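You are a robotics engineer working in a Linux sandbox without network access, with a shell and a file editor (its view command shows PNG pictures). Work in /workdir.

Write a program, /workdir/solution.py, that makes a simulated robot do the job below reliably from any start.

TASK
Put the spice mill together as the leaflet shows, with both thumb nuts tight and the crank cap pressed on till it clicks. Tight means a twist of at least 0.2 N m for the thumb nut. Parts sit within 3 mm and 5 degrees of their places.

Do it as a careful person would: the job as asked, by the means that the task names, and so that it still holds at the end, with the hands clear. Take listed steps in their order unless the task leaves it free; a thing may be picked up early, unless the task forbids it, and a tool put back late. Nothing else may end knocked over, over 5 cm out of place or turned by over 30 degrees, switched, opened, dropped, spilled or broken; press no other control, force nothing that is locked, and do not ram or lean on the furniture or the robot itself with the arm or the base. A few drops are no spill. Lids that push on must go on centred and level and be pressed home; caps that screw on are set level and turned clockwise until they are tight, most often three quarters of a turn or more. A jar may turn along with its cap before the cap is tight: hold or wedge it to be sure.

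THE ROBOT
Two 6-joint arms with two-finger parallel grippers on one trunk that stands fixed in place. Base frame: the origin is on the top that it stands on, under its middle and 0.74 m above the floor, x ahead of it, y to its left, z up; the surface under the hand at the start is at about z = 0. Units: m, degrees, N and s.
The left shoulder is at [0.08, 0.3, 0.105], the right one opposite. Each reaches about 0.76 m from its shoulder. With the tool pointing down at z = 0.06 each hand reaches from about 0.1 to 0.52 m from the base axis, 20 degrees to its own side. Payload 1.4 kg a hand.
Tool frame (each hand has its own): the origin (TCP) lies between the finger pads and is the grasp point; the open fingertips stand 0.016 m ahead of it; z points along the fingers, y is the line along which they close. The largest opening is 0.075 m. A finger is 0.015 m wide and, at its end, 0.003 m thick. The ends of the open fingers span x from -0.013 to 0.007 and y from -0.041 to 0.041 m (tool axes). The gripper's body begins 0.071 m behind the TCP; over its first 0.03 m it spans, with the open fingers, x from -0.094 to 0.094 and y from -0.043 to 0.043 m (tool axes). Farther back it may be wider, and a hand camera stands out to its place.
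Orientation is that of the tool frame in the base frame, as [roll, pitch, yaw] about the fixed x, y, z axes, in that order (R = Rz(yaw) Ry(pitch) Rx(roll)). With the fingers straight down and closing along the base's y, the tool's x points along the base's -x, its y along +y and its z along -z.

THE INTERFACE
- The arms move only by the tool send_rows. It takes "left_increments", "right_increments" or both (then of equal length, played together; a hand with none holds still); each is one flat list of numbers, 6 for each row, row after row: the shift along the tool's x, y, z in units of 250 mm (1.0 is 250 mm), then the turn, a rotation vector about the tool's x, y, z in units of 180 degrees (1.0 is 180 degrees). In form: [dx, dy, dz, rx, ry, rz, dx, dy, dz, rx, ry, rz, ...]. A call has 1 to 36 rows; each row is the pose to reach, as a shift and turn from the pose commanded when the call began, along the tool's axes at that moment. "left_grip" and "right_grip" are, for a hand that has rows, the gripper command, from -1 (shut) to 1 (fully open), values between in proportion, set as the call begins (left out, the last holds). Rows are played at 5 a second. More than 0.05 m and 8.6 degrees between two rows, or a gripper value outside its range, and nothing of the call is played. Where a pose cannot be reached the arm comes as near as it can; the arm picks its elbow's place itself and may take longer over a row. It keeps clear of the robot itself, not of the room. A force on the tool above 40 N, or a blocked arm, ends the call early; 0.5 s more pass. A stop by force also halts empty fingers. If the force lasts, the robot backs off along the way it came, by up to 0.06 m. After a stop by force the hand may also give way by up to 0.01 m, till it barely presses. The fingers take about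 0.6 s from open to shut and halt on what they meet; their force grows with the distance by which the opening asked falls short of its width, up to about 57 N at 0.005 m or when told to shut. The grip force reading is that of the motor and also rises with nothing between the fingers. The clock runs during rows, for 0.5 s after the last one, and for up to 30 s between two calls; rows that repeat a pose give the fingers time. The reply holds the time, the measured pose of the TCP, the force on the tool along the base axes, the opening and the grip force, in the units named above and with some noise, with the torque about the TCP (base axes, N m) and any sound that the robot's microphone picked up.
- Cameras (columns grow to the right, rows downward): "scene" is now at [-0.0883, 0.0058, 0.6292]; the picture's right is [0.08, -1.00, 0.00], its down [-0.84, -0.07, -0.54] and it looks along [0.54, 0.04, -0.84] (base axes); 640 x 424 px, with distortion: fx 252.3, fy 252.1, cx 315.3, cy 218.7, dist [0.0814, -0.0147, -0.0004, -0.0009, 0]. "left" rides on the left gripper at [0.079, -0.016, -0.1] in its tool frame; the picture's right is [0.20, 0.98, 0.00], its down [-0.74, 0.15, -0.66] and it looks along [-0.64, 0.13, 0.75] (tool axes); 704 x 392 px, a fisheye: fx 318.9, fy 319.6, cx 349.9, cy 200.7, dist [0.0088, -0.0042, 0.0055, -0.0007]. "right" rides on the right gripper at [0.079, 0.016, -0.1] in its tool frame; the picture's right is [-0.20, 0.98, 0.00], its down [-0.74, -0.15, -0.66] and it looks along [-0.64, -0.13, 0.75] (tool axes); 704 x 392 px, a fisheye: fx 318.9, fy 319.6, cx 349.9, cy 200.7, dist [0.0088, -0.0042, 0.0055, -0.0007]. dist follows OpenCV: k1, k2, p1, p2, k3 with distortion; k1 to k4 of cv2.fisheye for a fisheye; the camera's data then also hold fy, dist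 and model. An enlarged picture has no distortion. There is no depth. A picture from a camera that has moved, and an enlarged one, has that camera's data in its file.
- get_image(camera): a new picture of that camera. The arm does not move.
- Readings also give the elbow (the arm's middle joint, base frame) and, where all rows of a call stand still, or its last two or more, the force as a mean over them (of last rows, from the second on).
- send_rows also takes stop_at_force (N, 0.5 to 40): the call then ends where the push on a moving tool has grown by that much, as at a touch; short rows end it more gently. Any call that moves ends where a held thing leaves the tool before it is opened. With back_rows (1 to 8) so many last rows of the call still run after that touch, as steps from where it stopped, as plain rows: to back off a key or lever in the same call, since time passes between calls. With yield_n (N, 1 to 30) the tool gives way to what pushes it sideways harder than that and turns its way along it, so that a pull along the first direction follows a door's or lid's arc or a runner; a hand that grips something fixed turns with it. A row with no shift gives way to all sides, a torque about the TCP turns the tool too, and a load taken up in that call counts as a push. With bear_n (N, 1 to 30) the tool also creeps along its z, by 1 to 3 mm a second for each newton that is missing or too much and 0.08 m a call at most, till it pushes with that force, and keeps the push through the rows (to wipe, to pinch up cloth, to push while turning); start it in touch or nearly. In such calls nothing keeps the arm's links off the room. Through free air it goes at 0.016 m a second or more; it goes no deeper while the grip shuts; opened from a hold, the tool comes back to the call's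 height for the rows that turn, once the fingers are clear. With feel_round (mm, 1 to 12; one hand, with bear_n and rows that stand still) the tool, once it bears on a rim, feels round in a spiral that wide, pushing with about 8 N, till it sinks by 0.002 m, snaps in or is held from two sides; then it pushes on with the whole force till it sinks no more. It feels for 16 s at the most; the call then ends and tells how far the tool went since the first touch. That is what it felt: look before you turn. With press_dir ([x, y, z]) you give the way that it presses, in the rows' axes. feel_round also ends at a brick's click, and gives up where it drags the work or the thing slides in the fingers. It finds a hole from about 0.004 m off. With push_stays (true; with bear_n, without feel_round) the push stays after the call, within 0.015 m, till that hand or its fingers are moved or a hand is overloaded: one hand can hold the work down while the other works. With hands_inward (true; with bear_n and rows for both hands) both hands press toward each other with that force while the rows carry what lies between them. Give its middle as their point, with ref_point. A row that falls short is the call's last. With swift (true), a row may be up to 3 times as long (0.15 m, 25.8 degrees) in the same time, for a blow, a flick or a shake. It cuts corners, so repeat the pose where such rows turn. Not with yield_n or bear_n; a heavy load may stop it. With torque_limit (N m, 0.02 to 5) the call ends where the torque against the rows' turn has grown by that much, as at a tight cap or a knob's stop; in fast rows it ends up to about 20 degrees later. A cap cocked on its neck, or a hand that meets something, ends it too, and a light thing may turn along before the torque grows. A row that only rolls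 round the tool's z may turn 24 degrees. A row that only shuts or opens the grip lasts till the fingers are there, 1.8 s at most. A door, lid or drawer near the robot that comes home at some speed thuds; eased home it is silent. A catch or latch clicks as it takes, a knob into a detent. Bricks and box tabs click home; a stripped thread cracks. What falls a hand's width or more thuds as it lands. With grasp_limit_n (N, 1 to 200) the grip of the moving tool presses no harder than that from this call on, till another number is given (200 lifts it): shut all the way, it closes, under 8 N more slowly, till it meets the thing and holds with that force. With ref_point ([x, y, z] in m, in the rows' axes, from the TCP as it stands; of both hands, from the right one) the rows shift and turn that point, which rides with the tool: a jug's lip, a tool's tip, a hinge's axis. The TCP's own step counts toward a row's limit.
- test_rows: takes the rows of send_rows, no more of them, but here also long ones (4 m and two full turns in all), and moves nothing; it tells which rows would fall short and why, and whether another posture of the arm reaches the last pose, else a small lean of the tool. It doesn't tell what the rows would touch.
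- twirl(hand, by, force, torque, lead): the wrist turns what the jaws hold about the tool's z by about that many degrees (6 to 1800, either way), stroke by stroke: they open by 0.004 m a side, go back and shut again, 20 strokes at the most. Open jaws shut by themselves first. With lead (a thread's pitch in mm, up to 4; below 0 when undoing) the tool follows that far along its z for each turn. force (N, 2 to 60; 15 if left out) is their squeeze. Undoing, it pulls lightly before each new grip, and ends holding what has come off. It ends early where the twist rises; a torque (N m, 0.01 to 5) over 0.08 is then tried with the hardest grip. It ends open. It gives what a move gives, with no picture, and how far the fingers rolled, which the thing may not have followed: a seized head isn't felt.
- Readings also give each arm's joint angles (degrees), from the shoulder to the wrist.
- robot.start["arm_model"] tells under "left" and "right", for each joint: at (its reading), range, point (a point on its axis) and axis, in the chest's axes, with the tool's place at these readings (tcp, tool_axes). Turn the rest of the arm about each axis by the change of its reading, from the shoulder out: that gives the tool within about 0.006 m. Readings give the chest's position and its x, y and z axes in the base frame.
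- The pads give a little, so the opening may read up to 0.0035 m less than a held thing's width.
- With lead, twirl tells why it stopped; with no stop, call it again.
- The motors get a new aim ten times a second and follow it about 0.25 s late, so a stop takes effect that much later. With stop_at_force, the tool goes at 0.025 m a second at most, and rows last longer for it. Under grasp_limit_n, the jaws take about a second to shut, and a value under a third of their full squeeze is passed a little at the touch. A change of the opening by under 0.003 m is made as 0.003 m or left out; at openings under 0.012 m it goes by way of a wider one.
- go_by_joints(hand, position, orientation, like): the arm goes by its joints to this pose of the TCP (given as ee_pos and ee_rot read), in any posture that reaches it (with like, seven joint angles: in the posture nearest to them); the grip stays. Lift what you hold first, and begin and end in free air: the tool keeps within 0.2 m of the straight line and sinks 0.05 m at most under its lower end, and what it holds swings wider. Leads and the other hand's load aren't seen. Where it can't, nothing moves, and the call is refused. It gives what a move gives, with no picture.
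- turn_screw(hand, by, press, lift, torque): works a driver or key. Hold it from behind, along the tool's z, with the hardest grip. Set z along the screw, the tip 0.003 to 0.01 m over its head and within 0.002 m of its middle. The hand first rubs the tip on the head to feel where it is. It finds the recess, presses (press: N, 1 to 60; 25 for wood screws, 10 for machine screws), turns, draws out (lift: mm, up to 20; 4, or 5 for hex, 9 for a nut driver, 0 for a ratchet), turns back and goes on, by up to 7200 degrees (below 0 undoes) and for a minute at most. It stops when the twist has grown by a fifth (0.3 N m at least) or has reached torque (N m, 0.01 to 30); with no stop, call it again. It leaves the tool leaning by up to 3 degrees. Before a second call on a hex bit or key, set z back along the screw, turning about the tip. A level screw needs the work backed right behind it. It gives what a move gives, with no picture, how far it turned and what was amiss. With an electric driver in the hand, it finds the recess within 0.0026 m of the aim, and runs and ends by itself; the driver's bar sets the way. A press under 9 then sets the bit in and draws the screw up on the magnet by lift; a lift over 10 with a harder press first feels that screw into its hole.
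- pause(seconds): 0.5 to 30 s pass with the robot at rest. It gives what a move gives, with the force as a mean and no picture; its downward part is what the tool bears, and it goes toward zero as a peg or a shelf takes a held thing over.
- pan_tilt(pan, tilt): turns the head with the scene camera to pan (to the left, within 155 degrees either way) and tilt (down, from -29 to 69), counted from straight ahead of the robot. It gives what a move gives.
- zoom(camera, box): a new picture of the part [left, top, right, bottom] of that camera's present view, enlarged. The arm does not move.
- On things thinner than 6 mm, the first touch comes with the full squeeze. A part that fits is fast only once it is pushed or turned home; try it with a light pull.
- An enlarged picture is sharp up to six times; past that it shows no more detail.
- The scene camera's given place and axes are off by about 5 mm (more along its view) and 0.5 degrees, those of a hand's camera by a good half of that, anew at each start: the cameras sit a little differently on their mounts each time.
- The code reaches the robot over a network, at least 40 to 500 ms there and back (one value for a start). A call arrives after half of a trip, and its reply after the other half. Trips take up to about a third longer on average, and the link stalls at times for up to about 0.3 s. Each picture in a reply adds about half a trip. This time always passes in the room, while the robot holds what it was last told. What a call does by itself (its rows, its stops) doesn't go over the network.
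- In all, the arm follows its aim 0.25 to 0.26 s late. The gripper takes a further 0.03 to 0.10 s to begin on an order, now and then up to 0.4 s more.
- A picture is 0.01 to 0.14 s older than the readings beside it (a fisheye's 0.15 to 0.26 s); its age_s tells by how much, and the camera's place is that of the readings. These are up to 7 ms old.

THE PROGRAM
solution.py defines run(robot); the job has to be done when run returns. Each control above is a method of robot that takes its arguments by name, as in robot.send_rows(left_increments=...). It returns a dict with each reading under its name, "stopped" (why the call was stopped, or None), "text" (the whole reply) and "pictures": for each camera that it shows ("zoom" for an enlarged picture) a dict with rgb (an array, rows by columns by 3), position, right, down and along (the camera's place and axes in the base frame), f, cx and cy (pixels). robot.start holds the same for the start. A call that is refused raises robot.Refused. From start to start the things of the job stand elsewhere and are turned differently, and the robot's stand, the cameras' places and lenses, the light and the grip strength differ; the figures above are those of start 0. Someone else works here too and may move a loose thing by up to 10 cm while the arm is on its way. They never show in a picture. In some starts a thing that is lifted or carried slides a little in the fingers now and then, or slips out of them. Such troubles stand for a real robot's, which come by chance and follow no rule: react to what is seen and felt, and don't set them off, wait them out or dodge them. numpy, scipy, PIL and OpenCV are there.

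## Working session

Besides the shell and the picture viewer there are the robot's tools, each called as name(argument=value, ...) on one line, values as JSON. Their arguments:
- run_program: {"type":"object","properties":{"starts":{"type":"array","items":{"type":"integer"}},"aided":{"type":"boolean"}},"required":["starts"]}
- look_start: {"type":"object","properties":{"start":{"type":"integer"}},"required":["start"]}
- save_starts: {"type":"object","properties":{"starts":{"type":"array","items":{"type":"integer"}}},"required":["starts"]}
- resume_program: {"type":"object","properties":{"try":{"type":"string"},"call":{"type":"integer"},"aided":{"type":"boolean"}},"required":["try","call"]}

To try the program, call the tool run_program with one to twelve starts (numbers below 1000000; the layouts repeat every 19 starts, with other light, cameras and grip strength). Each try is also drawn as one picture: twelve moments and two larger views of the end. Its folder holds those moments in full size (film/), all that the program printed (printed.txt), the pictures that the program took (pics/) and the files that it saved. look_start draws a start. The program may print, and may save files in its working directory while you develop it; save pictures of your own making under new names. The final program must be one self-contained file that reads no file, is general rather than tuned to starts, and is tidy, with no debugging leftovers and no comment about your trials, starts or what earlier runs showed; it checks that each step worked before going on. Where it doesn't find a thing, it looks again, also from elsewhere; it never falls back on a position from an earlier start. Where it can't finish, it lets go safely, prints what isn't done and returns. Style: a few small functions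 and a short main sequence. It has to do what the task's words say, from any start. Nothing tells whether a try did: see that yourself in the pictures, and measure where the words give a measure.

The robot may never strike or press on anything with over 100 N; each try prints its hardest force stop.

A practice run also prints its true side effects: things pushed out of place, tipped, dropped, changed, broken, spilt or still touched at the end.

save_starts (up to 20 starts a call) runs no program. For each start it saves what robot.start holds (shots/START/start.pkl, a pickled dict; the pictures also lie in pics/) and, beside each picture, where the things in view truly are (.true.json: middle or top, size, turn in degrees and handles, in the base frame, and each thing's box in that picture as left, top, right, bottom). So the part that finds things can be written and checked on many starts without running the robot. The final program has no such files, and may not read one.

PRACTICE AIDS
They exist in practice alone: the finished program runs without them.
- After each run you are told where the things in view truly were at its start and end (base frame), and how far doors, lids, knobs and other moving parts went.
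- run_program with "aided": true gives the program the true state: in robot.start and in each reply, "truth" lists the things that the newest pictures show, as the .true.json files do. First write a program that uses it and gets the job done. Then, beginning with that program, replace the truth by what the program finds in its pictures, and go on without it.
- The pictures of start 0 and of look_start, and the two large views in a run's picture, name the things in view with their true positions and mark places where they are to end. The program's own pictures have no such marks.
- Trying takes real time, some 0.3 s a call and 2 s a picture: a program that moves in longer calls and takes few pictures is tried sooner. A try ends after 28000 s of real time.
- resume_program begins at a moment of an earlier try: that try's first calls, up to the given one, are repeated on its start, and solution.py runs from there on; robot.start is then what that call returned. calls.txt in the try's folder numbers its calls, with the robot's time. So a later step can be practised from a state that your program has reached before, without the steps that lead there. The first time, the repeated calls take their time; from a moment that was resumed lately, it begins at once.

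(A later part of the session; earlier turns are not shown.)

```bash
cd /workdir && cat src/j_handle.py
```

```text
# ---------------------------------------------------------------- handling parts

DOWN = np.array([0, 0, -1.0])
PECKS = [(0, 0), (1.1, 0), (-1.1, 0), (0, 0.9), (0, -0.9), (2.2, 0), (-2.2, 0), (0, 0), (3.3, 0), (-3.3, 0)]


def measure_hold(bench, arm):
    """Measures how the part sits in the fingers; tells whether that was plain to see."""
    part, grasp = arm.part, arm.T @ pose((0, 0, 0.01))
    part.T = arm.T @ arm.hold
    if not arm.holds():
        raise Trouble(f"the {part.name} is not in the fingers")
    view = arm.look(apply(part.T, part.shape.middle), part.shape.radius + 8 * MM)
    others = bench.blinds(part, view)
    found = view.locate(part.shape, part.T, (1.5, 0.5, 1.5, 0.7, 1.5, 0.7), grasp, others)
    found = view.askew(part.shape, found, part.T, (5, 0.7, 5, 3, 12, 8), grasp, others)
    T, share = view.twisted(part.shape, found, others) if part.turns < 6 else found
    if DEBUG: print(f'  hold {part.name} {arm.opening:.1f} {arm.reply.get(arm.name + "_grasp_force")}N {share:.2f}', untwist(inv(arm.T) @ T @ inv(arm.hold)) / UNITS, apply(inv(arm.T) @ T, part.shape.middle) / MM, snap(view, [(part.shape, T, others)], 'hold'))
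    if share > 0.45:
        arm.hold = inv(arm.T) @ T
    return share > 0.45


def check_hold(bench, arm):
    before = arm.hold
    if not measure_hold(bench, arm) or norm(apart(before, arm.hold, (0, 0, 0))[3:]) > 10:
        raise Trouble(f"the {arm.part.name} sits askew in the fingers")


def way_out(bench, arm):
    """The shift (mm) that frees the held part from the table, or from the mill if it is there."""
    part = arm.part
    part.T = arm.T @ arm.hold
    off = (inv(bench.mill.T) @ part.T - part.seat)[:3, 3] / MM
    if part is bench.drawer and -55 < off[0] < 60 and abs(off[1]) < 15 and part.T[2, 3] < 0.02:
        return bench.mill.T[:3, :3] @ (-58 - off[0], 0, 0)
    return 0, 0, max(0, part.entry[2] + 6 - off[2]) if bench.on_mill(part) else 25


def reach_round(bench, part, plan):
    """Brings the open fingers round a part, by eye."""
    arm = plan.arm

    def over(height):
        return standoff(part.shape, part.T, plan.tool, height)
    bench.go(arm, over(30), opening=plan.width + 20)
    if not bench.spot(arm, part, (10, 10, 5, 1, 1, 4), leaning=not part.shape.small):
        bench.lose(part)
        raise Trouble(f"the {part.name} is not where it was")
    if DEBUG: print('   far', apart(arm.T, over(30), (0, 0, 0)))
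    arm.glide(over(5))
    bench.spot(arm, part, (2, 2, 2, 0.7, 0.7, 1))
    if DEBUG: print('   near', apart(arm.T, over(5), (0, 0, 0)))
    arm.settle(over(5), (0, 0, 0.01), (2, 2, 3, 2, 2, 2), tries=3)
    arm.glide(part.T @ plan.tool, step=4)
    if DEBUG: print('   at', apart(arm.T, part.T @ plan.tool, (0, 0, 0)), arm.force)
    if norm(apart(arm.T, part.T @ plan.tool, (0, 0, 0))[:3]) > 9:
        raise Trouble(f"the fingers do not get round the {part.name}")


def take(bench, part, plan):
    arm = plan.arm
    reach_round(bench, part, plan)
    arm.settle(part.T @ plan.tool, (0, 0, 0.01), (1, 1, 1, 1.2, 1.2, 1.5))
    arm.grip(0, grasp_limit_n=200)
    arm.part, arm.hold, arm.width = part, inv(arm.T) @ part.T, plan.width
    arm.hold[1, 3] -= (arm.hold @ plan.tool @ PADS)[1, 3]
    arm.glide(moved(arm.T, *way_out(bench, arm)), step=5)
    check_hold(bench, arm)


def let_go(arm):
    """Takes the strain off, opens the fingers if they are shut on something, and backs away."""
    if arm.asked < max(1, arm.opening - 1.5):
        arm.relax()
        arm.grip(arm.opening + 15)
    arm.glide(arm.T @ pose((0, 0, -35 * MM)))


def release(arm):
    part, arm.part = arm.part, None
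    part.T = arm.T @ arm.hold
    let_go(arm)


def set_down(bench, arm, T):
    bench.go(arm, moved(T, z=25) @ inv(arm.hold))
    measure_hold(bench, arm)
    arm.glide(moved(T, z=-4) @ inv(arm.hold), step=4)
    part = arm.part
    release(arm)
    if lean(T) > 1:
        bench.lose(part)
    else:
        part.T = pose((*part.T[:2, 3], T[2, 3]), z=heading(part.T))


def free_places(bench, part):
    """Places on the table, between the arms, with room for the part in any turn."""
    others = Room([piece for thing in bench.things(part) for piece in solid(thing)] + [(np.eye(4), c) for c in ROBOT.pieces]
                  + ([] if bench.drawer.fitted or part is bench.drawer else [(bench.mill.T, DRAWER_LANE)]))
    disc = lathe(*[(r, 5) for r in np.linspace(0, part.shape.radius / MM - 2, 5)], sides=24)
    places = [(others.gap(pose((x, y, 0)), disc), (x, y, 0)) for x in np.arange(0.13, 0.46, 0.03) for y in np.arange(-0.39, 0.4, 0.03)
              if (abs(apply(inv(bench.mill.T), (x, y, 0))[:2] + (0.03, 0)) < (0.27, 0.48)).all()]
    chosen = []
    for gap, place in sorted(places, key=lambda p: 60 * abs(p[1][1]) - min(p[0], 40)):
        if gap > 10 and len(chosen) < 12 and all(norm(np.subtract(place, other)) > 0.065 for other in chosen):
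            chosen.append(place)
    return chosen


def spread(places, shape, R, turns=1):
    """Poses in which a shape in the attitude R stands at these places, turned every way."""
    return [pose(place, z=turn) @ shape.grounded(R) for place in places for turn in range(0, 360 // turns, 30)]


def put_back(bench, arm):
    """Puts the held part down where that is easiest, upright if it can be."""
    part = arm.part
    arm.glide(moved(arm.T, *way_out(bench, arm)), step=5)
    room, places = bench.room(arm), free_places(bench, part)
    poses = [T for R in rests(part, True) for T in spread(places, part.shape, R)]
    if part is bench.spindle and bench.block.T is not None:
        poses += part.alike(moved(bench.block.T, z=8))
    set_down(bench, arm, max(poses, key=lambda T: ease(arm, room, [T @ inv(arm.hold)], min(75, arm.width + 14)) - 10 * (lean(T) > 1)))


def free_hands(bench):
    """After a mishap: puts back a part that is still held, forgets the place of one that is lost, and lets go of all else."""
    for arm in bench.arms:
        part = arm.part
        if arm.holds():
            put_back(bench, arm)
        elif part:
            part.T, arm.part = arm.T @ arm.hold, None
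            bench.lose(part)
            let_go(arm)
        elif not (arm.sure or arm.resting):
            let_go(arm)


def fitting_tables(bench, part):
    """The ease tables at the part's seat, for each arm and grip."""
    ignored = [p for p in bench.parts if part is bench.drawer and in_lane(bench, p)]
    seat, entry = bench.mill.T @ part.seat, bench.mill.T[:3, :3] @ part.entry
    return {(arm, grip): grey_opening(ease_table(arm, bench.room(arm, part, *ignored), grip, part, seat, entry), (1, part.swing // 15 + 1), mode="wrap")
            for arm in bench.arms for grip in part.grips if grip.fits}


def in_lane(bench, part):
    return part.T is not None and Room([(bench.mill.T, DRAWER_LANE)]).gap(part.T, part.shape.cloud) < 0


def plan_fit(bench, part, T, rooms, fitting):
    """The best plan for taking the part from T straight to its seat."""
    return max(pair_up(part, arm, grip, ease_table(arm, rooms[arm], grip, part, T), table, bench.mill.T @ part.seat)
               for (arm, grip), table in fitting.items())


def best_reach(bench, part, grip, T, entry=None):
    """The arm and the hand's turn with which a grip on a part at T is easiest."""
    tables = [ease_table(arm, bench.room(arm, part), grip, part, T, entry) for arm in bench.arms]
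    k, i, j = np.unravel_index(np.argmax(tables), np.shape(tables))
    if DEBUG: print('reach', round(np.max(tables), 1), k, TILTS[i], ALL_ROUND[j])
    return Plan(np.max(tables), bench.arms[k], grip.width, grip.tool(ALL_ROUND[j], TILTS[i]), T)


def plan_relay(bench, part, rooms, fitting):
    """The best plan for moving the part to a place on the table from which it can be fitted."""
    takings = {(arm, grip): ease_table(arm, room, grip, part, part.T) for arm, room in rooms.items() for grip in part.grips}
    best = Plan(-np.inf)
    for T in spread(free_places(bench, part), part.shape, np.eye(4), part.turns):
        onward = plan_fit(bench, part, T, rooms, fitting).ease
        for (arm, grip), taking in takings.items():
            if min(onward, taking.max()) + 0.7 > best.ease:
                plan = pair_up(part, arm, grip, taking, ease_table(arm, rooms[arm], grip, part, T), T)
                best = max(best, dataclasses.replace(plan, ease=both(plan.ease, onward)))
    return best


def plan_turn(bench, part):
    """The best plan for turning a fallen part nearer to upright, or else for moving it to where that can be done.

    The spindle, which does not stand on the table, is turned straight to its seat."""
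    lies = [(-T[2, :3] @ unit(np.array(fall.down)), fall, T) for fall in part.falls for T in part.alike(part.T)]
    best, fall, _ = max(lies, key=lambda lie: lie[0])
    starts = [T for match, other, T in lies if other is fall and match > best - 0.01]
    rooms, places = {arm: bench.room(arm, part) for arm in bench.arms}, free_places(bench, part)

    @functools.cache
    def ending(arm, way, tilt):
        tool = fall.tool(way, tilt)
        if part is bench.spindle:
            ends = [(fitting_ease(arm, rooms[arm], T, tool, fall.width, part.entry), T) for T in part.alike(bench.mill.T @ part.seat)]
        else:
            short = np.clip(fall.angle - tilt - 36, 0, fall.play)
            ends = [(taking_ease(arm, rooms[arm], part.shape, T, tool, fall.width) - 0.1 * short, T)
                    for T in spread(places, part.shape, fall.turned(fall.angle - short))]
        return max(ends, key=lambda end: end[0])

    def takings(poses, tilts):
        for arm, way, tilt in itertools.product(bench.arms, (1, -1), tilts):
            score, k = max((taking_ease(arm, rooms[arm], part.shape, T, fall.tool(way, tilt), fall.width), k) for k, T in enumerate(poses))
            if score > -8:
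                yield score, (arm, way, tilt), poses[k]

    def turning(poses):
        plans = [Plan(both(score, ending(*hand)[0]), hand[0], fall.width, fall.tool(*hand[1:]), ending(*hand)[1], T)
                 for score, hand, T in takings(poses, range(int(fall.angle) - 66, 55, 6))]
        return max(plans, default=Plan(-np.inf))
    plan = turning(starts)
    if plan.ease < 0:
        moves = list(takings(starts, range(-40, 41, 20)))
        for T in spread(places, part.shape, fall.turned(0)):
            for score, (arm, way, tilt), start in moves:
                score = min(score, taking_ease(arm, rooms[arm], part.shape, T, fall.tool(way, tilt), fall.width))
                if score - 2 > plan.ease:
                    plan = max(plan, Plan(min(score, turning([T]).ease) - 2, arm, fall.width, fall.tool(way, tilt), T, start))
    if DEBUG and plan.arm: print('turn', part.name, fall.down, round(plan.ease, 1), plan.arm.name, 'tilts', round(180 - lean(plan.start @ plan.tool)), round(180 - lean(plan.T @ plan.tool)), 'lean', round(lean(plan.start)), round(lean(plan.T)), plan.start[:2, 3], plan.T[:2, 3])
    return plan


def plan_move(bench, part, aside):
    """The best plan for the part's next move, and whether that leads to its seat."""
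    if lean(part.T) > 35:
        plan = plan_turn(bench, part)
        part.T = part.T if plan.start is None else plan.start
        return plan, part is bench.spindle and plan.ease > -8 and lean(plan.T) < 20
    rooms, fitting = {arm: bench.room(arm, part) for arm in bench.arms}, fitting_tables(bench, part)
    direct = Plan(-np.inf) if aside else plan_fit(bench, part, part.T, rooms, fitting)
    relay = Plan(-np.inf) if direct.ease > 0 or part is bench.spindle else plan_relay(bench, part, rooms, fitting)
    if DEBUG and direct.arm: print('plan', part.name, round(direct.ease, 1), direct.arm.name + str(round(direct.width)), round(180 - lean(direct.tool)), round(heading(direct.tool @ pose(y=180))))
    if DEBUG and relay.arm: print('relay', round(relay.ease, 1), relay.arm.name, part.name, relay.width, round(180 - lean(relay.tool)), relay.T[:2, 3], round(heading(relay.T)))
    return (direct, True) if direct.ease + 2 > relay.ease else (relay, False)


def fetch(bench, part, aside=False):
    """Takes the part with a hand that can fit it, after moving or turning it on the table if need be; or just moves it aside."""
    for _ in range(8):
        if part.T is None:
            raise Trouble(f"the {part.name} is not to be found")
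        plan, to_seat = plan_move(bench, part, aside)
        if plan.ease < -8:
            break
        take(bench, part, plan)
        if not to_seat:
            set_down(bench, plan.arm, plan.T)
        if part.lost_at is not None:
            bench.update()
        if to_seat or aside:
            return plan.arm, plan.T
    raise Trouble(f"no hand can take the {part.name}")


def align(bench, arm, T, within=(0.4, 0.4, 1, 0.8, 0.8, 1), point=(0, 0, 0), rounds=4):
    """Brings a point of the held part to its place in a pose near the mill, by eye."""
    check_hold(bench, arm)
    for _ in range(rounds):
        bench.sight(arm)
        at = apply(arm.hold, point)
        error = apart(arm.T, T @ inv(arm.hold), at)
        if DEBUG: print('  align', error)
        if (abs(error) < np.multiply(within, 1.3)).all():
            break
        if abs(error).max() > 4:
            arm.glide(T @ inv(arm.hold), step=4)
        arm.settle(T @ inv(arm.hold), at, within)


def advance(arm, T, way, stride=6):
    """Moves the held part along a way to a pose, in short strides; tells how far (mm) from there it is held up."""
    def left():
        return (T - arm.T @ arm.hold)[:3, 3] @ way / MM
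    stalls = 0
    while left() > 1.2 and stalls < 3:
        before, step = left(), min(left(), stride)
        arm.glide(moved(T, *(way * (step - before))) @ inv(arm.hold), step=3)
        if DEBUG: print('   advance', round(before - step, 1), apart(T, arm.T @ arm.hold, (0, 0, 0)), arm.force)
        if before - left() < 0.5 * step and left() > 1.2:
            arm.press(way * (4 + 2 * stalls), arm.hold[:3, 3], shake=0.5)
            if DEBUG: print('   shake', apart(T, arm.T @ arm.hold, (0, 0, 0)), arm.force)
            T = pose((arm.T @ arm.hold - T)[:3, 3] + way * left() * MM) @ T
            stalls += 1 if before - left() > 1.5 else 2
    return left()


def height(arm, seat):
    return (arm.T @ arm.hold - seat)[2, 3] / MM


def lower(bench, arm, seat, touch, goal, within=(0.5, 0.5, 1, 0.8, 0.8, 3), point=(0, 0, 0)):
    """Lowers the held part past the height (mm over its seat) where it can catch, trying a little aside if it does."""
    at = apply(arm.hold, point)
    if arm.part.turns == 24:
        seat = pose(seat[:3, 3], z=heading(arm.T @ arm.hold))
    for peck in PECKS:
        target = moved(seat, *(pose(z=heading(arm.T))[:2, :2] @ peck))
        slant = jacobian(arm.side, inverse(arm.side, moved(target, z=touch) @ inv(arm.hold)), at)[:3, 1]
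        align(bench, arm, moved(target, *(3 * slant / slant[2] + (0, 0, touch))), within, point)
        arm.dip(height(arm, seat) - touch + 4, at)
        if DEBUG: print('   dip', peck, apart(moved(target, z=touch), arm.T @ arm.hold, point), arm.force)
        if height(arm, seat) > touch - 2.5:
            arm.press(DOWN * 3, at, shake=0.5)
            if DEBUG: print('   dip shake', apart(moved(target, z=touch), arm.T @ arm.hold, point), arm.force)
        if height(arm, seat) < touch - 2.5 and advance(arm, moved(target, z=goal), DOWN) < 4:
            return
        if height(arm, seat) < touch - 5:
            arm.glide(moved(target, z=touch) @ inv(arm.hold), step=3)
        arm.dip(height(arm, seat) - touch - 3, at)
    raise Trouble(f"the {arm.part.name} does not go in")


def confirm(bench, arm, part, seat, play=1.5):
    """Checks by eye that a part sits on its seat, in which it may have so many degrees of play."""
    part.T = seat
    bench.sight(arm)
    seen = bench.spot(arm, part, (1, 1, 3, play, play, play) if part.entry[2] else (3, 1, 1, 1, 1, 1))
    error, out = apart(seat, part.T, (0, 0, 0)), unit(bench.mill.T[:3, :3] @ part.entry)
    if DEBUG: print('  confirm', part.name, seen, error)
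    if DEBUG: bias(bench, arm, part, 'seat', seat)
    if not seen or abs(error[:3] @ out) > 2.3 + play / 5 or norm(error[:3]) > 5 or norm(error[3:5]) > 2.5 + play or abs(error[5]) > 4 * play:
        raise Trouble(f"the {part.name} is not on its seat")
```

```bash
cd /workdir && cat src/k_steps.py
```

```text
# ---------------------------------------------------------------- the steps of the leaflet

TURNING = Grip(26, 7)


def fit_drawer(bench, drawer):
    if not bench.on_mill(drawer):
        slide_in(bench, drawer)
    push_home(bench, drawer, bench.mill.T @ drawer.seat @ pose((0.0483, 0, 0)))


def slide_in(bench, drawer):
    """Puts the drawer far enough into its slot to stay there."""
    for part in bench.parts[1:]:
        if in_lane(bench, part) and part is not bench.spindle:
            fetch(bench, part, aside=True)
    arm, seat = fetch(bench, drawer)
    mouth, back, inward = seat @ pose((-0.042, 0, 0)), (0.093, 0, 0), seat[:3, 0]
    before = mouth @ pose((-0.014, 0, 0)) @ inv(arm.hold)
    bench.go(arm, next(moved(before, z=z) for z in (80, 55, 30, 10) if z == 10 or ease(arm, bench.room(arm), [moved(before, z=z)], 65) > 0))
    bench.sight(arm)
    arm.glide(moved(before, z=10))
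    for side, up in ((0, 0), (0, -1), (1.4, 0), (-1.4, 0), (0, 1.5), (2.8, 0), (-2.8, 0)):
        aim = mouth @ pose((0, side * MM, up * MM))
        align(bench, arm, aim @ pose((-0.0042, 0, 0.008), y=1.5), (1.5, 0.5, 1.5, 1, 1, 1), back)
        align(bench, arm, aim @ pose((-0.0042, 0, 0.002), y=1.5), (1.5, 0.5, 2, 1, 1, 1), back, rounds=1)
        if advance(arm, aim @ pose((0.015, 0, 0.002), y=1.5), inward, 7) < 4 and advance(arm, aim @ pose((0.042, 0, 0.001)), inward, 14) < 8:
            return release(arm)
        arm.glide(mouth @ pose((-0.008, 0, 0.003)) @ inv(arm.hold), step=4)
    raise Trouble("the drawer does not go in")


def push_home(bench, drawer, home):
    """Pushes the drawer home by its knob with the shut fingers."""
    tips, knob = Grip(0, 13), home @ pose((-0.025, 0, 0))
    plan = best_reach(bench, drawer, tips, knob, knob[:3, 0] * -60)
    arm = plan.arm
    bench.go(arm, knob @ pose((-0.062, 0, 0.012)) @ plan.tool, opening=0)
    bench.sight(arm)
    for x in (-60, -40, -20, 0):
        arm.glide(knob @ pose((x * MM, 0, 0)) @ plan.tool, step=4)
        if DEBUG: print('  poke', x, apart(knob @ plan.tool, arm.T, (0, 0, 0)), arm.force)
    arm.press(9 * knob[:3, 0], (0, 0, 0.01), shake=0.3)
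    if DEBUG: print('  poke', apart(knob @ plan.tool, arm.T, (0, 0, 0)), arm.force)
    arm.glide(knob @ pose((-0.03, 0, 0.02)) @ plan.tool, step=4)
    arm.grip(40)
    confirm(bench, arm, drawer, home)


def fit_ring(bench, ring):
    arm, seat = fetch(bench, ring)
    bench.go(arm, moved(seat, z=28) @ inv(arm.hold))
    lower(bench, arm, seat, 13, -1, within=(0.5, 0.5, 1, 0.8, 0.8, 1))
    release(arm)
    confirm(bench, arm, ring, seat)


def fit_spindle(bench, spindle):
    arm, seat = fetch(bench, spindle)
    bench.go(arm, moved(seat, z=48) @ inv(arm.hold))
    align(bench, arm, moved(seat, z=37), (1, 1, 2, 1, 1, 3), rounds=2)
    advance(arm, moved(seat, z=12), DOWN, 9)
    lower(bench, arm, seat, 8.4, -1)
    release(arm)
    confirm(bench, arm, spindle, seat)


def fit_hopper(bench, hopper):
    arm, seat = fetch(bench, hopper)
    bench.go(arm, moved(seat, z=104) @ inv(arm.hold))
    lower(bench, arm, seat, 41, 24, within=(0.8, 0.8, 2, 0.7, 0.7, 1), point=(0, 0, 0.04))
    lower(bench, arm, seat, 20.5, -1, within=(0.5, 0.5, 1.5, 0.7, 0.7, 0.5))
    release(arm)
    confirm(bench, arm, hopper, seat)


def fit_nut(bench, nut):
    if norm((bench.mill.T @ nut.seat - nut.T)[:2, 3]) > 5 * MM or lean(nut.T) > 10:
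        arm, seat = fetch(bench, nut)
        bench.go(arm, moved(seat, z=35) @ inv(arm.hold))
        lower(bench, arm, seat, 16.9, 8)
        release(arm)
    confirm(bench, screw_down(bench, nut), nut, bench.mill.T @ nut.seat)


def widest_swing(bench, nut):
    """The arm, tilt, middle heading and half stroke with which a nut on its stud is best turned."""
    options = []
    for arm in bench.arms:
        table = ease_table(arm, bench.room(arm, nut), TURNING, nut, bench.mill.T @ nut.seat, (0, 0, 10))
        for half in range(15, 91, 15):
            least = grey_erosion(table, (1, half * 2 // 15 + 1), mode="wrap")
            i, j = np.unravel_index(least.argmax(), least.shape)
            options.append((1.5 * min(least[i, j], 5) + 0.1 * half - 99 * (least[i, j] < 0), arm, TILTS[i], ALL_ROUND[j], half))
    if DEBUG: print('swing', [(round(float(o[0]), 1), o[1].name, *o[2:]) for o in options if o[0] > 0])
    return max(options, key=lambda option: option[0])[1:]


def arc(first, last, step):
    """Tool poses, step degrees apart, on the clockwise turn about an upright axis that leads from one pose to another."""
    move = last @ inv(first)
    pivot, turn = pose((*np.linalg.solve(np.eye(2) - move[:2, :2], move[:2, 3]), 0)), heading(move) % 360 - 360
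    return [pivot @ pose((0, 0, move[2, 3] * s), z=turn * s) @ inv(pivot) @ first for s in np.linspace(0, 1, int(-turn / step) + 2)]


def ribs(bench, arm, nut):
    """The phase (complex) of the ribs on the side of a nut that faces the camera, at several heights."""
    view = arm.look(apply(nut.T, NUT.middle), 0.02)
    nut.T, share = view.locate(NUT, nut.T, (2, 2, 3, 0, 0, 0), others=bench.blinds(nut, view), guesses=1)
    if DEBUG: print(f'    ribs {share:.2f}', apart(bench.mill.T @ nut.seat, nut.T, (0, 0, 0))[:3], round(arm.opening, 1), end='')
    if share < 0.5 or abs(arm.opening - 25) > 2.5:
        raise Trouble("the thumb nut is not in the fingers")
    a = np.arctan2(*(view.eye - nut.T[:3, 3])[1::-1]) + np.linspace(-1, 1, 150)
    rings = MM * np.array([np.c_[r * np.cos(a), r * np.sin(a), z + 0 * a] for r, z in RIB_RINGS])
    colours = cv2.remap(view.rgb, view.pixels(nut.T[:3, 3] + rings).astype(np.float32), None, cv2.INTER_LINEAR)
    return np.gradient(np.log(colours.sum(2) + 20.0), axis=1) * np.hanning(len(a)) @ np.exp(1j * RIBS * a)


def is_tight(bench, arm, nut):
    """Whether the nut stands still while the hand, with its hardest grip, twists it twice by half a rib."""
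    before = ribs(bench, arm, nut)
    for _ in range(2):
        axis = pose(nut.T[:3, 3])
        arm.follow([axis @ pose(z=-share * 180 / RIBS) @ inv(axis) @ arm.T for share in (0.5, 1)])
        after = ribs(bench, arm, nut)
        if DEBUG: print(' turned', round(np.angle(after @ before.conj(), deg=True) / RIBS, 1), round(abs(after @ before.conj()) / norm(after) / norm(before), 2))
        if abs(np.angle(after @ before.conj(), deg=True)) / RIBS > 2:
            return False
        before = after
    return True


def screw_down(bench, nut):
    """Runs a nut down its stud, stroke by stroke, until it is tight; gives the arm that did it."""
    arm, tilt, middle, half = widest_swing(bench, nut)
    seat = bench.mill.T @ nut.seat
    first, last = (seat @ TURNING.tool(middle + turn, tilt) @ pose((-MM, 0, 0)) for turn in (half, -half))
    nut.T = moved(seat, z=4)
    bench.go(arm, moved(last, z=30), opening=42)
    bench.sight(arm)
    if not bench.spot(arm, nut, (1, 1, 4, 3, 3, 1)):
        bench.lose(nut)
        raise Trouble("the thumb nut is not on its stud")
    arm.glide(last, step=4)
    bench.sight(arm)
    readings = inverse(arm.side, last) - arm.offset
    arm.follow([moved(T, z=4) for T in arc(first, last, 7)[::-1]])
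    bench.sight(arm)
    path = arc(first, moved(forward(arm.side, readings + arm.offset), z=-0.5), 20 - 0.3 * tilt)
    for _ in range(1800 // half):
        arm.settle(path[0], (0, 0, 0.01), (1.8, 1.8, 1.8, 2, 2, 6), tries=3)
        arm.grip(0, grasp_limit_n=200)
        if is_tight(bench, arm, nut):
            let_go(arm)
            return arm
        arm.follow(path[1:], swift=True)
        arm.relax()
        arm.grip(40)
        arm.follow(path[::-1], swift=True)
    raise Trouble("the thumb nut does not get tight")


def find_tip(bench, arm):
    """Measures where the top of the spindle stands; gives how its hexagon is turned."""
    spindle = bench.spindle
    spindle.T = bench.mill.T @ spindle.seat
    bench.sight(arm)
    view = arm.look(apply(spindle.T, TIP.middle), 0.015)
    others = bench.blinds(spindle, view)
    centred = view.locate(TIP, spindle.T, (1.2, 1.2, 0.3, 0, 0, 20), others=others)[0]
    poses = [pose(centred[:3, 3], z=heading(spindle.T) + turn) for turn in range(-30, 30, 6)]
    fits = [view.fit(TIP, T, T, (1, 1, 0.3, 0, 0, 4), T, others, 0.3) for T in poses]
    T, share = max(fits, key=lambda found: found[1])
    if DEBUG: print('  hex', np.array([f[1] for f in fits]), apart(spindle.T, T, (0, 0, 0)), snap(view, [(TIP, T, others)], 'hex'))
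    if share < 0.4:
        raise Trouble("the top of the spindle is not to be seen")
    spindle.T = T
    return (heading(inv(bench.mill.T) @ T) + 30) % 60 - 30


def fit_crank(bench, crank):
    arm, seat = fetch(bench, crank)
    bench.go(arm, moved(seat, z=48) @ inv(arm.hold))
    turn = find_tip(bench, arm)
    turn = max((turn, turn - np.copysign(60, turn)),
               key=lambda a: min(4, joint_room(arm, moved(seat, z=28) @ pose(z=a) @ inv(arm.hold))) - 0.02 * abs(a))
    seat = moved(seat, *(bench.spindle.T - seat)[:2, 3] / MM)
    arm.glide(moved(seat, z=28) @ pose(z=turn) @ inv(arm.hold), step=6)
    lower(bench, arm, seat @ pose(z=turn), 19.7, -1, within=(0.5, 0.5, 1, 0.8, 0.8, 1.5))
    here = pose((arm.T @ arm.hold)[:3, 3], z=heading(seat))
    arm.follow([here @ pose(z=a) @ inv(arm.hold) for a in np.linspace(turn, -np.clip(turn, -7, 7), 10)])
    arm.settle(here @ inv(arm.hold), arm.hold[:3, 3], (1.5, 1.5, 2, 1.5, 1.5, 0.7))
    release(arm)
    confirm(bench, arm, crank, seat, play=6)
    if DEBUG: show_truth(bench, 'mill crank', 'burr spindle')


def fit_cap(bench, cap):
    arm, seat = fetch(bench, cap)
    bench.go(arm, moved(seat, z=35) @ inv(arm.hold))
    find_tip(bench, arm)
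    seat = moved(seat, *(bench.spindle.T - seat)[:2, 3] / MM)
    arm.sounds = ""
    lower(bench, arm, seat, 8.6, 5)
    for force in range(8, 25, 3):
        if "snap" in arm.sounds or norm(apart(seat, arm.T @ arm.hold, (0, 0, 0))[:2]) > 6 or height(arm, seat) < -6:
            break
        arm.press(DOWN * force, arm.hold[:3, 3])
        if DEBUG: print('  press', force, apart(seat, arm.T @ arm.hold, (0, 0, 0)), arm.force)
    if "snap" not in arm.sounds:
        raise Trouble("the cap does not click")
    release(arm)
    if DEBUG: bench.sight(arm); bias(bench, arm, cap, 'seat', seat); show_truth(bench, 'mill crank', 'burr spindle', 'crank cap')


def point_crank(bench):
    """Turns the crank, by its knob between the fingers, till it points as the leaflet shows."""
    crank, seat, knob = bench.crank, bench.mill.T @ bench.crank.seat, Grip(21, 18, 70, (0, 15, 30, 150, 165, 180, 195, 210, 330, 345))
    plan = best_reach(bench, crank, knob, seat)
    arm, tool = plan.arm, plan.tool
    bench.go(arm, standoff(CRANK, seat, tool, 25), opening=60)
    for _ in range(4):
        bench.sight(arm)
        crank.T = pose(seat[:3, 3], z=heading(crank.T))
        if not bench.spot(arm, crank, (0.7, 0.7, 0.7, 1, 1, 6)):
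            raise Trouble("the crank is not to be seen")
        if DEBUG: print('  pointing', heading(inv(seat) @ crank.T)); show_truth(bench, 'mill crank')
        if abs(heading(inv(seat) @ crank.T)) < 2:
            return
        arm.glide(seat @ tool, step=4)
        bench.sight(arm)
        arm.settle(seat @ tool, (0, 0, 0.01), (0.7, 0.7, 1.5, 1.5, 1.5, 3))
        arm.grip(18, grasp_limit_n=8)
        arm.grip(60)
        arm.glide(standoff(CRANK, seat, tool, 10))
    raise Trouble("the crank does not point as the leaflet shows")


# ---------------------------------------------------------------- the job

TRIES = 7


def get_ready(bench):
    for arm in bench.arms:
        arm.wake()
    bench.find_mill()
    bench.find_leaflet()
    bench.survey()
    bench.calibrate()
    if DEBUG: report(bench); save(bench, 'wake')


def install(bench, part, fit):
    bench.update()
    fit(bench, part)
    part.fitted = True
    if DEBUG: save(bench, str(bench.parts.index(part)))


def withdraw(bench):
    bench.rest(*bench.arms)


def persist(bench, action, *things):
    """Does an action, and after a mishap begins it anew; tells whether it worked in the end."""
    for arm in bench.arms:
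        arm.mishaps.clear()
    for _ in range(TRIES):
        try:
            free_hands(bench)
            action(bench, *things)
            return True
        except Exception as trouble:
            print(f"Mishap: {trouble}.")
            if DEBUG: say(bench.robot.n, str(trouble)[:90], '' if isinstance(trouble, Trouble) else __import__('traceback').format_exc()[-900:])
            for arm in bench.arms:
                arm.mishaps.append(arm.q)
                arm.sure = False
    return False


def run(robot):
    if DEBUG: robot = Tap(robot)
    bench = Bench(robot)
    fits = (fit_drawer, fit_ring, fit_spindle, fit_hopper, fit_nut, fit_nut, fit_crank, fit_cap)
    steps = [("find the mill", get_ready), *[(f"fit the {part.name}", install, part, fit) for part, fit in zip(bench.parts, fits)],
             ("point the crank", point_crank)]
    if DEBUG and RESUME: steps = steps[1 + sum(part.fitted for part in bench.parts):]
    while steps and persist(bench, *steps[0][1:]):
        steps.pop(0)
    persist(bench, withdraw)
    print("Not done: " + ", ".join(step[0] for step in steps) + "." if steps else "The mill is put together.")
    if DEBUG: say([step[0] for step in steps]); show_truth(bench, *NAME)
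```

```bash
cd /workdir && cat src/e_parts.py; cat exp/common.py; cat exp/drop2.py; cat tmp/d.sh tmp/v.sh
```

```text
# ---------------------------------------------------------------- the things on the table

STUDS = [(50.9, -50.9), (-50.9, 50.9)]
LABEL = apply(pose((-67.7 * MM, 0, 67.6 * MM), y=2.5), box((0, 0.01), (-35.2, 35.2), (-13.5, 0)))
MILL = Shape([box((-67.7, 67.7), (-67.7, 67.7), (9.7, 73.2)), box((-75.6, 75.6), (-75.6, 75.6), (0, 9.7)),
              box((-12.2, 12.2), (-97.5, 97.5), (0, 2)),
              *[lathe((2.9, 73.2), (2.9, 91.4), (2.1, 93), at=at, sides=16) for at in STUDS]],
             [hexagon(45.1, 60.4, 73.2), rod(5.3, 60.39, 60.4), box((-67.7, 20), (-29.5, 29.5), (9.7, 46.3)), LABEL], pitch=2.5)
DRAWER = Shape([bevelled((3, 93.3), (-28.6, 28.6), (0, 33.3), 1.4), bevelled((-3, 3), (-32.6, 32.6), (0, 39.3), 1.3),
                apply(pose((-3 * MM, 0, 20.3 * MM), y=-90), lathe((4.9, 0), (8.85, 8), (8.85, 16.1), (5.6, 18.1)))],
               [box((6.4, 89.9), (-25.2, 25.2), (2.8, 33.3))], pitch=2)
RING = Shape([hexagon(44.05, 0, 25.3)], [rod(17.7, 25.29, 25.3), rod(13.5, 0, 0.01)])
SPINDLE = Shape([rod(5, 0, 8), lathe((12.4, 8), (7.2, 31.8)), rod(6, 31.8, 90), hexagon(8, 90, 100.8),
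                 lathe((3.3, 100.8), (3.3, 109), (2.3, 110))], pitch=1)
HOPPER = Shape([np.vstack([box((-83, 83), (-11.9, 11.9), (0, 2.9)), box((-5, 5), (-35.4, 35.4), (0, 2.9))]),
                lathe((29.9, 2.9), (33.9, 48.1)), rod(10.55, 47.6, 63.1)],
               [rod(3.9, 0, 2.9, (72.1, 0)), rod(3.9, 0, 2.9, (-72.1, 0)), rod(6.2, 63.09, 63.1)], pitch=2)
NUT = Shape([lathe((8.2, 4), (12.75, 4.9), (12.75, 16.3), (12, 17.6)), rod(8.15, 0, 4)],
            [rod(3.25, 17.59, 17.6), rod(3.25, 0, 0.01)], pitch=1, rough=0.25)
RIBS, RIB_RINGS = 24, [(12.75, 11), (12.75, 14), (12.6, 16.3), (12.3, 17), (11.5, 17.6), (10.5, 17.6)]
CRANK = Shape([rod(9.97, 0, 10.95), box((0, 78.5), (-5.9, 5.9), (0.6, 4.3)),
               lathe((5.8, 4.3), (10.4, 13.7), (10.4, 27.6), (6, 32.7), at=(70, 0))],
              [apply(pose(z=30), hexagon(8.6, 10.94, 10.95))], pitch=1)
CAP = Shape([lathe((8.9, 0), (8.9, 12.8), (7.3, 16), (4, 17.8), (0.5, 18.3))], [rod(3.8, 0, 0.01)], pitch=1)
BLOCK = Shape([box((-30, 30), (-30, 30), (0, 16))], pitch=2)
PANELS = [((-200, 200), (14, 285)), ((-200, 0), (14, 106)), ((-100, 100), (106, 285)), ((0, 200), (106, 196)), ((-200, 0), (196, 285))]
LEAFLET = Shape([apply(pose(y=32), box((0, 0.5), (-210, 210), (0, 313)))],
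                [apply(pose(y=32), box((-0.01, 0), *panel)) for panel in PANELS], pitch=5)
ROBOT = Shape([box((-50, 50), (-50, 50), (0, 65)), box((-35, 35), (-35, 35), (65, 125)), box((-50, 18), (-20, 20), (125, 300)),
               *[box(xs, (y - half, y + half), (0, z)) for y in (300, -300) for xs, half, z in (((15, 92), 105, 8), ((10, 118), 48, 150))]],
              pitch=50)
TIP = Shape(SPINDLE.pieces[3:], pitch=0.5)
TOWER = Shape([*MILL.pieces[:3], *[corners + (0, 0, 0.0732) for corners in HOPPER.pieces[1:]],
               *[corners + (0, 0, 0.052) for corners in SPINDLE.pieces[2::2]]], [LABEL])
TOP, WALL = box((-900, 900), (-900, 900), (-99, 0)), box((395, 500), (-900, 900), (0, 900))
MAST = box((-110, -10), (-25, 25), (300, 600))
SHOULDER, UPPER_ARM, LIMB = box((5, 124), (-54, 54), (0, 150)), box((-32, 32), (-32, 32), (0, 264)), box(*[(-50, 50)] * 3)
HAND, DRAWER_LANE = box((-95, 96), (-50, 50), (-260, 16)), box((-222, -75), (-64, 64), (0, 50))


PADS, FINGERTIPS = pose((-1.5 * MM, 0, 10.5 * MM)), box((-5.6, 6.5), (0,), (15.5,))


@dataclasses.dataclass(eq=False)
class Grip:
    """A way to hold an upright part (mm, degrees)."""
    width: float                  # between the fingers
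    tips: float                   # how low on the part the fingertips reach
    shift: float = 0              # along the part's x
    headings: tuple = ALL_ROUND   # of the hand on the part
    fits: bool = True             # good for fitting the part, not just for moving it

    def tool(self, heading, tilt):
        """The tool's pose in the part's frame."""
        height = self.tips + 5 * math.cos(math.radians(tilt)) + 7 * math.sin(math.radians(tilt))
        return hand_down((self.shift * MM, 0, height * MM), heading, tilt) @ inv(PADS)


@dataclasses.dataclass(eq=False)
class Fall:
    """A way in which a fallen part lies, and the turn that brings it nearer to upright (in its frame; mm, degrees)."""
    down: tuple                   # the way down, as it lies
    then: tuple                   # the way down after the turn
    at: tuple                     # where the fingers take it; they close along the axis of the turn
    width: float                  # between the fingers
    play: int = 16                # how much of the turn may be left to the part's weight

    @property
    def angle(self):
        return np.degrees(np.arccos(unit(np.array(self.down)) @ unit(np.array(self.then))))

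    def turned(self, angle):
        """The part's attitude after so many degrees of the turn."""
        y, z, R = unit(np.cross(self.down, self.then)), -unit(np.array(self.down)), np.eye(4)
        R[:3, :3] = np.cross(y, z), y, z
        return pose(y=-angle) @ R

    def tool(self, way, tilt):
        """The tool's pose in the part's frame, one way round or the other."""
        return pose(np.array(self.at) * MM) @ inv(self.turned(0)) @ hand_down((0, 0, 0), 90 + 90 * way, way * tilt) @ inv(PADS)


@dataclasses.dataclass(eq=False)
class Thing:
    """Something on the table, with its pose. The other fields tell how a part is handled (mm, degrees)."""
    name: str
    shape: Shape
    turns: int = 1                # in how many turned positions it is the same
    warm: bool = True             # of wood or brass
    seat: np.ndarray = None       # its place in the mill's frame
    entry: tuple = (0, 0, 0)      # from the seat to where it is clear of the mill
    grips: list = ()
    falls: list = ()
    swing: int = 0                # how far the hand must be free to turn at the seat
    T: np.ndarray = None
    lost_at: np.ndarray = None    # set from when it is missed till it has been seen from close by
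    fitted: bool = False

    def alike(self, T):
        """The poses that come to the same as T."""
        return [T @ pose(z=turn) for turn in range(0, 360, 360 // self.turns)]


def new_parts():
    def seat(x, y, z, turn=0):
        return pose(np.array([x, y, z]) * MM, z=turn)
    foot, head, x, y = (0, 0, -1), (0, 0, 1), (1, 0, 0), (0, 1, 0)
    return [
        Thing("drawer", DRAWER, 1, True, seat(-119, 0, 9.7), (-52, 0, 0),
              [Grip(65, 9, 0, (0, 180)), Grip(57, 9, 39, (0, 180)), Grip(27.5, 15, -7.3, (90, 270)),
               Grip(57, 9, 80, (0, 180), False), Grip(3.4, 20, 91.6, (90, 270), False)],
              [Fall(x, foot, (0, 0, 20), 65, 8), Fall((0.07, 0, 1), x, (0, 0, 19), 65, 0),
               *[Fall((0.045, side, 0), x, (0, -8 * side, 19.6), 39.3, 0) for side in (1, -1)]]),
        Thing("ring burr", RING, 6, False, seat(0, 0, 60.2), (0, 0, 13), [Grip(44, 15.5, 0, ALL_ROUND[::4])],
              [Fall(y, foot, (0, 0, 14), 50.5), Fall(head, y, (0, 0, 11), 50.5, 8)]),
        Thing("spindle", SPINDLE, 24, False, seat(0, 0, 52), (0, 0, 34), [Grip(12, 66)], [Fall((1, 0, 0.078), foot, (-3, 0, 72), 12)]),
        Thing("hopper", HOPPER, 2, True, seat(0, 0, 73.2, -45), (0, 0, 90), [Grip(21, 50)],
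              [Fall((roll, 1, -0.115), foot, (0, 0, 58.5), 21) for roll in (0, 0.17, -0.17)]),
        *[Thing("thumb nut", NUT, 24, True, seat(*at, 76.6), (0, 0, 18), [Grip(26, 4.5)],
                [Fall(x, foot, (0, 0, 11.5), 26), Fall(head, x, (0, 0, 7), 26, 8), Fall((0.73, 0, -0.68), foot, (0, 0, 11.5), 26)]) for at in STUDS],
        Thing("crank", CRANK, 1, False, seat(0, 0, 142.3, -90), (0, 0, 20), [Grip(18, 2, -3, (30, 150, 210, 330)), Grip(21, 13, 70, fits=False)],
              [Fall(down, foot, (70, 0, 21), 21) for side in (1, -1) for down in ((0, side, 0), (0.05, side, -0.3))], 60),
        Thing("crank cap", CAP, 24, True, seat(0, 0, 153.4), (0, 0, 9), [Grip(18, 2)],
              [Fall(x, foot, (-1.8, 0, 10.5), 18), Fall(head, x, (-1.8, 0, 7), 18, 8)])]


def standoff(shape, T, tool, above):
    """A tool pose on a shape at T, drawn back till the fingertips are so many mm above the shape."""
    rise = shape.heights(T).max() + above * MM - apply(T @ tool, FINGERTIPS)[:, 2].min()
    return T @ tool @ pose((0, 0, rise / min(-0.3, (T @ tool)[2, 2])))


class Room:
    """Boxes round convex pieces that are given with their poses; none so slim as to pass between the points of a cloud."""

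    def __init__(self, pieces):
        self.frames = np.array([inv(T @ pose((c.min(0) + c.max(0)) / 2))[:3] for T, c in pieces], np.float32)
        self.halves = np.array([np.ptp(c, axis=0).clip((15 * MM, 15 * MM, 0)) / 2 for _, c in pieces], np.float32)

    def gaps(self, T, points):
        """The least distance (mm) from each box to points given in the frame T; below 0 for points inside."""
        frames = self.frames @ T.astype(np.float32)
        beyond = abs(frames[..., :3] @ points.T.astype(np.float32) + frames[..., 3:]) - self.halves[..., None]
        outside = np.sqrt((np.maximum(beyond, 0) ** 2).sum(1).min(1))
        return (outside if outside.all() else np.where(outside > 0, outside, beyond.max(1).min(1))) / MM

    def gap(self, T, points):
        return float(self.gaps(T, points).min())

    def arm_gaps(self, side, q, cloud):
        """The least distance (mm) from each box to an arm and to the points that ride on its tool."""
        return np.minimum(self.gaps(forward(side, q), cloud), self.gaps(np.eye(4), limbs(side, q)) - 45)


def solid(thing):
    """The pieces of a thing for a Room; the leaning leaflet as steps."""
    steps = [box((z * 0.62 - 8, 200), (-215, 215), (0, z + 22)) for z in range(0, 265, 22)]
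    return [(thing.T, corners) for corners in (steps if thing.shape is LEAFLET else thing.shape.pieces)]


@functools.cache
def hand_cloud(side, opening):
    """Points on the fingers (but for their very tips), the gripper and the camera, in the tool frame."""
    reach, camera = max(opening / 2 + 25, 50), -16 * side
    blocks = [box((-75, 15), (-reach, reach), (-71, -58)), box((-95, 15), (-reach, reach), (-100, -71)),
              box((-85, 0), (-40, 40), (-200, -100)), box((15, 96), (camera - 20, camera + 20), (-130, -82))]
    tips = fingers(opening).cloud
    return np.vstack([tips[tips[:, 2] < 12 * MM] - (0, 0, 4 * MM), *[skin(corners, 15) for corners in blocks]])




import pickle,time
DEBUG=1
RESUME=None
np.set_printoptions(precision=2,suppress=True,linewidth=200)
SN=[0]
say=print
LOG=open('log.txt','w')
def print(*a,**k): say(*a,**k,file=LOG,flush=True)
def snap(v,items,tag):
    im=v.rgb[...,::-1].copy()
    for shape,T,others in items:
        p,uv,n=v.edges(shape,T,others,most=1500)
        if len(uv):
            o,t=v.match(uv,n,1.5)
            for u,tt in zip(uv,t): cv2.circle(im,tuple(int(x) for x in u*16),14,(0,255,0) if tt>.3 else (0,0,255),-1,cv2.LINE_AA,4)
    SN[0]+=1; cv2.imwrite(f'd{SN[0]:03d}_{tag}.jpg',im); return f'#{SN[0]}'
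NAME={'mill drawer':0,'ring burr':1,'burr spindle':2,'brass hopper':3,'thumb nut':4,'mill crank':6,'crank cap':7}
def tpose(t):
    n=t['name']; c=t['centre']; T=pose((c[0],c[1],max(t['foot_top_z'][0],0)),z=t['yaw'])
    if n=='mill drawer': return T@pose(z=90)@pose((-0.034,0,0))
    if n in('ring burr',): return T@pose(z=90)
    if n=='burr spindle': return T@pose(z=90)
    if n=='mill crank': return T@pose((-0.0355,0,0))
    if n=='leaflet': return T@pose(z=90)@pose((-0.096,0,0))
    return T
def show_truth(b,*names):
    r=b.robot.get_image(camera='scene')
    for t in r.get('truth',[]):
        if t['name'] in names: print('TRUTH',t['name'],apply(inv(b.mill.T),t['centre'])*1000,t['yaw'],t.get('tilt'),t['foot_top_z'])
def report(b):
    for t in (b.mill,b.block,b.leaflet,*b.parts):
        if t.T is None: print('  ',t.name,'MISSING'); continue
        near=[x for x in b.robot.truth.values() if t.name.split()[-1] in x['name'] and t.name!='mill' and (t.name!='crank' or 'cap' not in x['name'])]
        x=min(near,key=lambda x:norm(tpose(x)[:2,3]-t.T[:2,3])) if near else None
        print('  ',t.name,t.T[:3,3]*1000,round(heading(t.T)),apart(tpose(x),t.T,(0,0,0)) if x else '')
class Tap:
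    def __init__(s,robot,n=0): s.r=robot; s.n=n; s.start=robot.start; s.Refused=robot.Refused; s.truth={}; s.t=0
    def __getattr__(s,k):
        f=getattr(s.r,k)
        def g(**kw):
            s.n+=1; r=f(**kw); s.last=r; s.t=r.get('time',s.t)
            for x in r.get('truth',[]): s.truth[x['name']+(str(np.round(x['centre'],2)) if x['name']=='thumb nut' else '')]=x
            t=r['text']
            if r.get('stopped'): print('   STOP',s.n,r['stopped'])
            for l in t.split('\n'):
                if not l.startswith(('time','left_','right_','chest','head pan','taken','stops so far','left joints allow','right joints allow')) and l!=r.get('stopped') and 'f, cx and cy' not in l: print('   NOTE',s.n,k,l[:300],{x:r[x] for x in r if not x.startswith(('time','left_','right_','chest','head','text','stopped','pictures','truth','left joints','right joints'))})
            return r
        return g
def save(b,tag):
    st=dict(n=b.robot.n,things=[{k:v for k,v in vars(t).items() if k in('T','fitted','lost_at')} for t in (b.mill,b.block,b.leaflet,*b.parts)],
      arms=[{k:(b.parts.index(v) if k=='part' and v else v.data if k=='lens' else {} if k=='reply' else v) for k,v in vars(a).items() if k!='robot'} for a in b.arms],
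      rest={k:v for k,v in vars(b).items() if isinstance(v,(np.ndarray,int,float,bool))})
    pickle.dump(st,open(f'ck_{tag}.pkl','wb')); print('CHECKPOINT',tag,b.robot.n,'t',b.robot.t)
def load(robot,run,tag):
    import glob
    st=pickle.load(open(glob.glob(f'/workdir/runs/{run}*/ck_{tag}.pkl')[0],'rb'))
    global Arm
    keep=Arm; Arm=lambda *a:None
    b=Bench(Tap(robot,st['n'])); Arm=keep; vars(b).update({k:v for k,v in st['rest'].items() if k!='last_seen'})
    for t,d in zip((b.mill,b.block,b.leaflet,*b.parts),st['things']): vars(t).update(d)
    b.arms=[]
    for d in st['arms']:
        a=Arm.__new__(Arm); a.sounds=''; a.width=0; a.asked=75; a.mishaps=[]; vars(a).update(d); a.robot=b.robot; a.lens=View(d['lens'],a.mount); a.part=None if d['part'] is None else b.parts[d['part']]; b.arms.append(a)
    return b

LAG=open('lag.txt','w')
def laglog(a,before,aims):
    import sys
    say(sys._getframe(2).f_code.co_name,a.side,a.part.name.replace(' ','_') if a.part else '-',*np.r_[before,a.motors,a.aim-a.offset,a.force].round(2),file=LAG,flush=True)

def bias(b,arm,part,tag,T0=None):
    T0=part.T if T0 is None else T0
    v=arm.look(apply(part.T,part.shape.middle),part.shape.radius+4*MM)
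    T,s=v.locate(part.shape,part.T,(6,6,6,1,1,1),others=b.blinds(part,v))
    m0,m=apply(T0,part.shape.middle),apply(T,part.shape.middle); ray=unit(m0-v.eye)
    print(f'  BIAS {tag} {part.name} {s:.2f} along {(m-m0)@ray/MM:.2f} of {norm(m0-v.eye)/MM:.0f}',(m-m0)/MM,'in tool',apply(inv(arm.T),m)/MM)

def nut_truth(b,arm,nut):
    arm.look(apply(nut.T,nut.shape.middle),0.03)
    ts=[t for t in b.robot.last.get('truth',[]) if t['name']=='thumb nut' and norm(np.array(t['centre'])-nut.T[:3,3])<0.04]
    return ts and (ts[0]['centre'][2],ts[0]['yaw'],ts[0].get('tilt'))

def keep_view(b,view,part,spot):
    pickle.dump(dict(data=view.data,T=view.T,blinds=[(next((k for k,v in globals().items() if v is s),None),T) for s,T in view.blinds],part=b.parts.index(part),PT=part.T,spot=spot,truth=b.robot.last.get('truth')),open(f'view_{b.robot.n}.pkl','wb'))

RNG=None
real_update=Bench.update
def true_of(b,part):
    r=b.robot.get_image(camera='scene'); key={'drawer':'mill drawer','ring burr':'ring burr','spindle':'burr spindle','hopper':'brass hopper','crank':'mill crank'}.get(part.name,part.name)
    ts=[t for t in r.get('truth',[]) if t['name']==key]
    ts.sort(key=lambda t:-min([norm(np.array(t['centre'])-p.T[:3,3]) for p in b.parts if p is not part and p.name==part.name and p.T is not None],default=0))
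    return [((np.array(t['centre'])*1000).round(),t['yaw'],t.get('tilt')) for t in ts[:1]]
def update(b):
    lost=[p for p in b.parts if p.lost_at is not None]
    if lost:
        b.rest(*b.arms)
        for p in lost: print('TRUE',p.name,*true_of(b,p))
    real_update(b)
    for p in lost: print('FOUND',p.name,None if p.T is None else ((apply(p.T,p.shape.middle)*1000).round(),round(lean(p.T))), 'call',b.robot.n)
Bench.update=update
def drop(bench,part):
    bench.update()
    if part.T is None or lean(part.T)>20: return
    plan=max(best_reach(bench,part,g,part.T) for g in part.grips[:2]); arm=plan.arm
    take(bench,part,plan)
    room,places=bench.room(arm),free_places(bench,part)
    for _ in range(400):
        a=RNG.uniform(0,360); R=pose(z=RNG.uniform(0,360))@pose(z=a)@pose(y=RNG.uniform(35,85))@pose(z=-a)
        P=moved(pose(places[RNG.integers(len(places))])@part.shape.grounded(R),z=RNG.uniform(25,90))@inv(arm.hold)
        if ease(arm,room,[P],75)>5: break
    else: P=moved(arm.T,z=60)
    bench.go(arm,P); arm.grip(75)
    print('DROP',part.name,'call',bench.robot.n,'lean',round(lean(arm.T@arm.hold)),(apply(arm.T@arm.hold,part.shape.middle)*1000).round())
    part.T,arm.part=arm.T@arm.hold,None; bench.lose(part)
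    save(bench,f'drop{bench.robot.n}')
def right(bench,part):
    bench.update()
    for _ in range(7):
        if part.T is None: raise Trouble('not found')
        if lean(part.T)<20: print('UPRIGHT',part.name); return
        fetch(bench,part,aside=True)
    raise Trouble('never upright')
def go_on(bench):
    global RNG,TRIES
    RNG=np.random.default_rng(int(abs(bench.mill.T[:2,3]).sum()*1e7)); TRIES=3
    for k in ORDER:
        part=bench.parts[k]
        if part.T is None: continue
        persist(bench,drop,part)
        if not persist(bench,right,part):
            print('GAVE UP',part.name)
            if part.T is None: bench.parts=[p for p in bench.parts]; part.T=pose((2,2,0)); part.lost_at=None; part.fitted=True
    persist(bench,withdraw)
ORDER=[4,7,6,5,7,6,1]

def run(robot):
    bench=Bench(Tap(robot))
    if persist(bench,get_ready): go_on(bench)
for r in /workdir/runs/$1*; do echo "== $r"; grep -E "^(DROP|TRUE|FOUND|turn|Mishap|Not done|GAVE|UPRIGHT|   STOP)" $r/log.txt | sed 's/array//g; s/[][()]//g; s/\.,/,/g; s/  */ /g; s/thumb //; s/crank cap/cap/; s/ring burr/ring/' | cut -c1-110 | awk '{printf "%s%s", ($1=="FOUND"||$1=="UPRIGHT"?" | ":"\n"), $0}'; echo; done
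#!/bin/bash
# v.sh run from-pattern n
f=$(ls -d /workdir/runs/$1*|head -1)/log.txt
sed -n "/CHECKPOINT $2 /,/CHECKPOINT [0-9]* /p" $f | grep -v "^  check\|BIAS" | sed 's/  */ /g; s/\[ /[/g; s/ \]/]/g' | cut -c1-${4:-130} | grep -v "${5:-XXXX}" | head -${3:-60}
```

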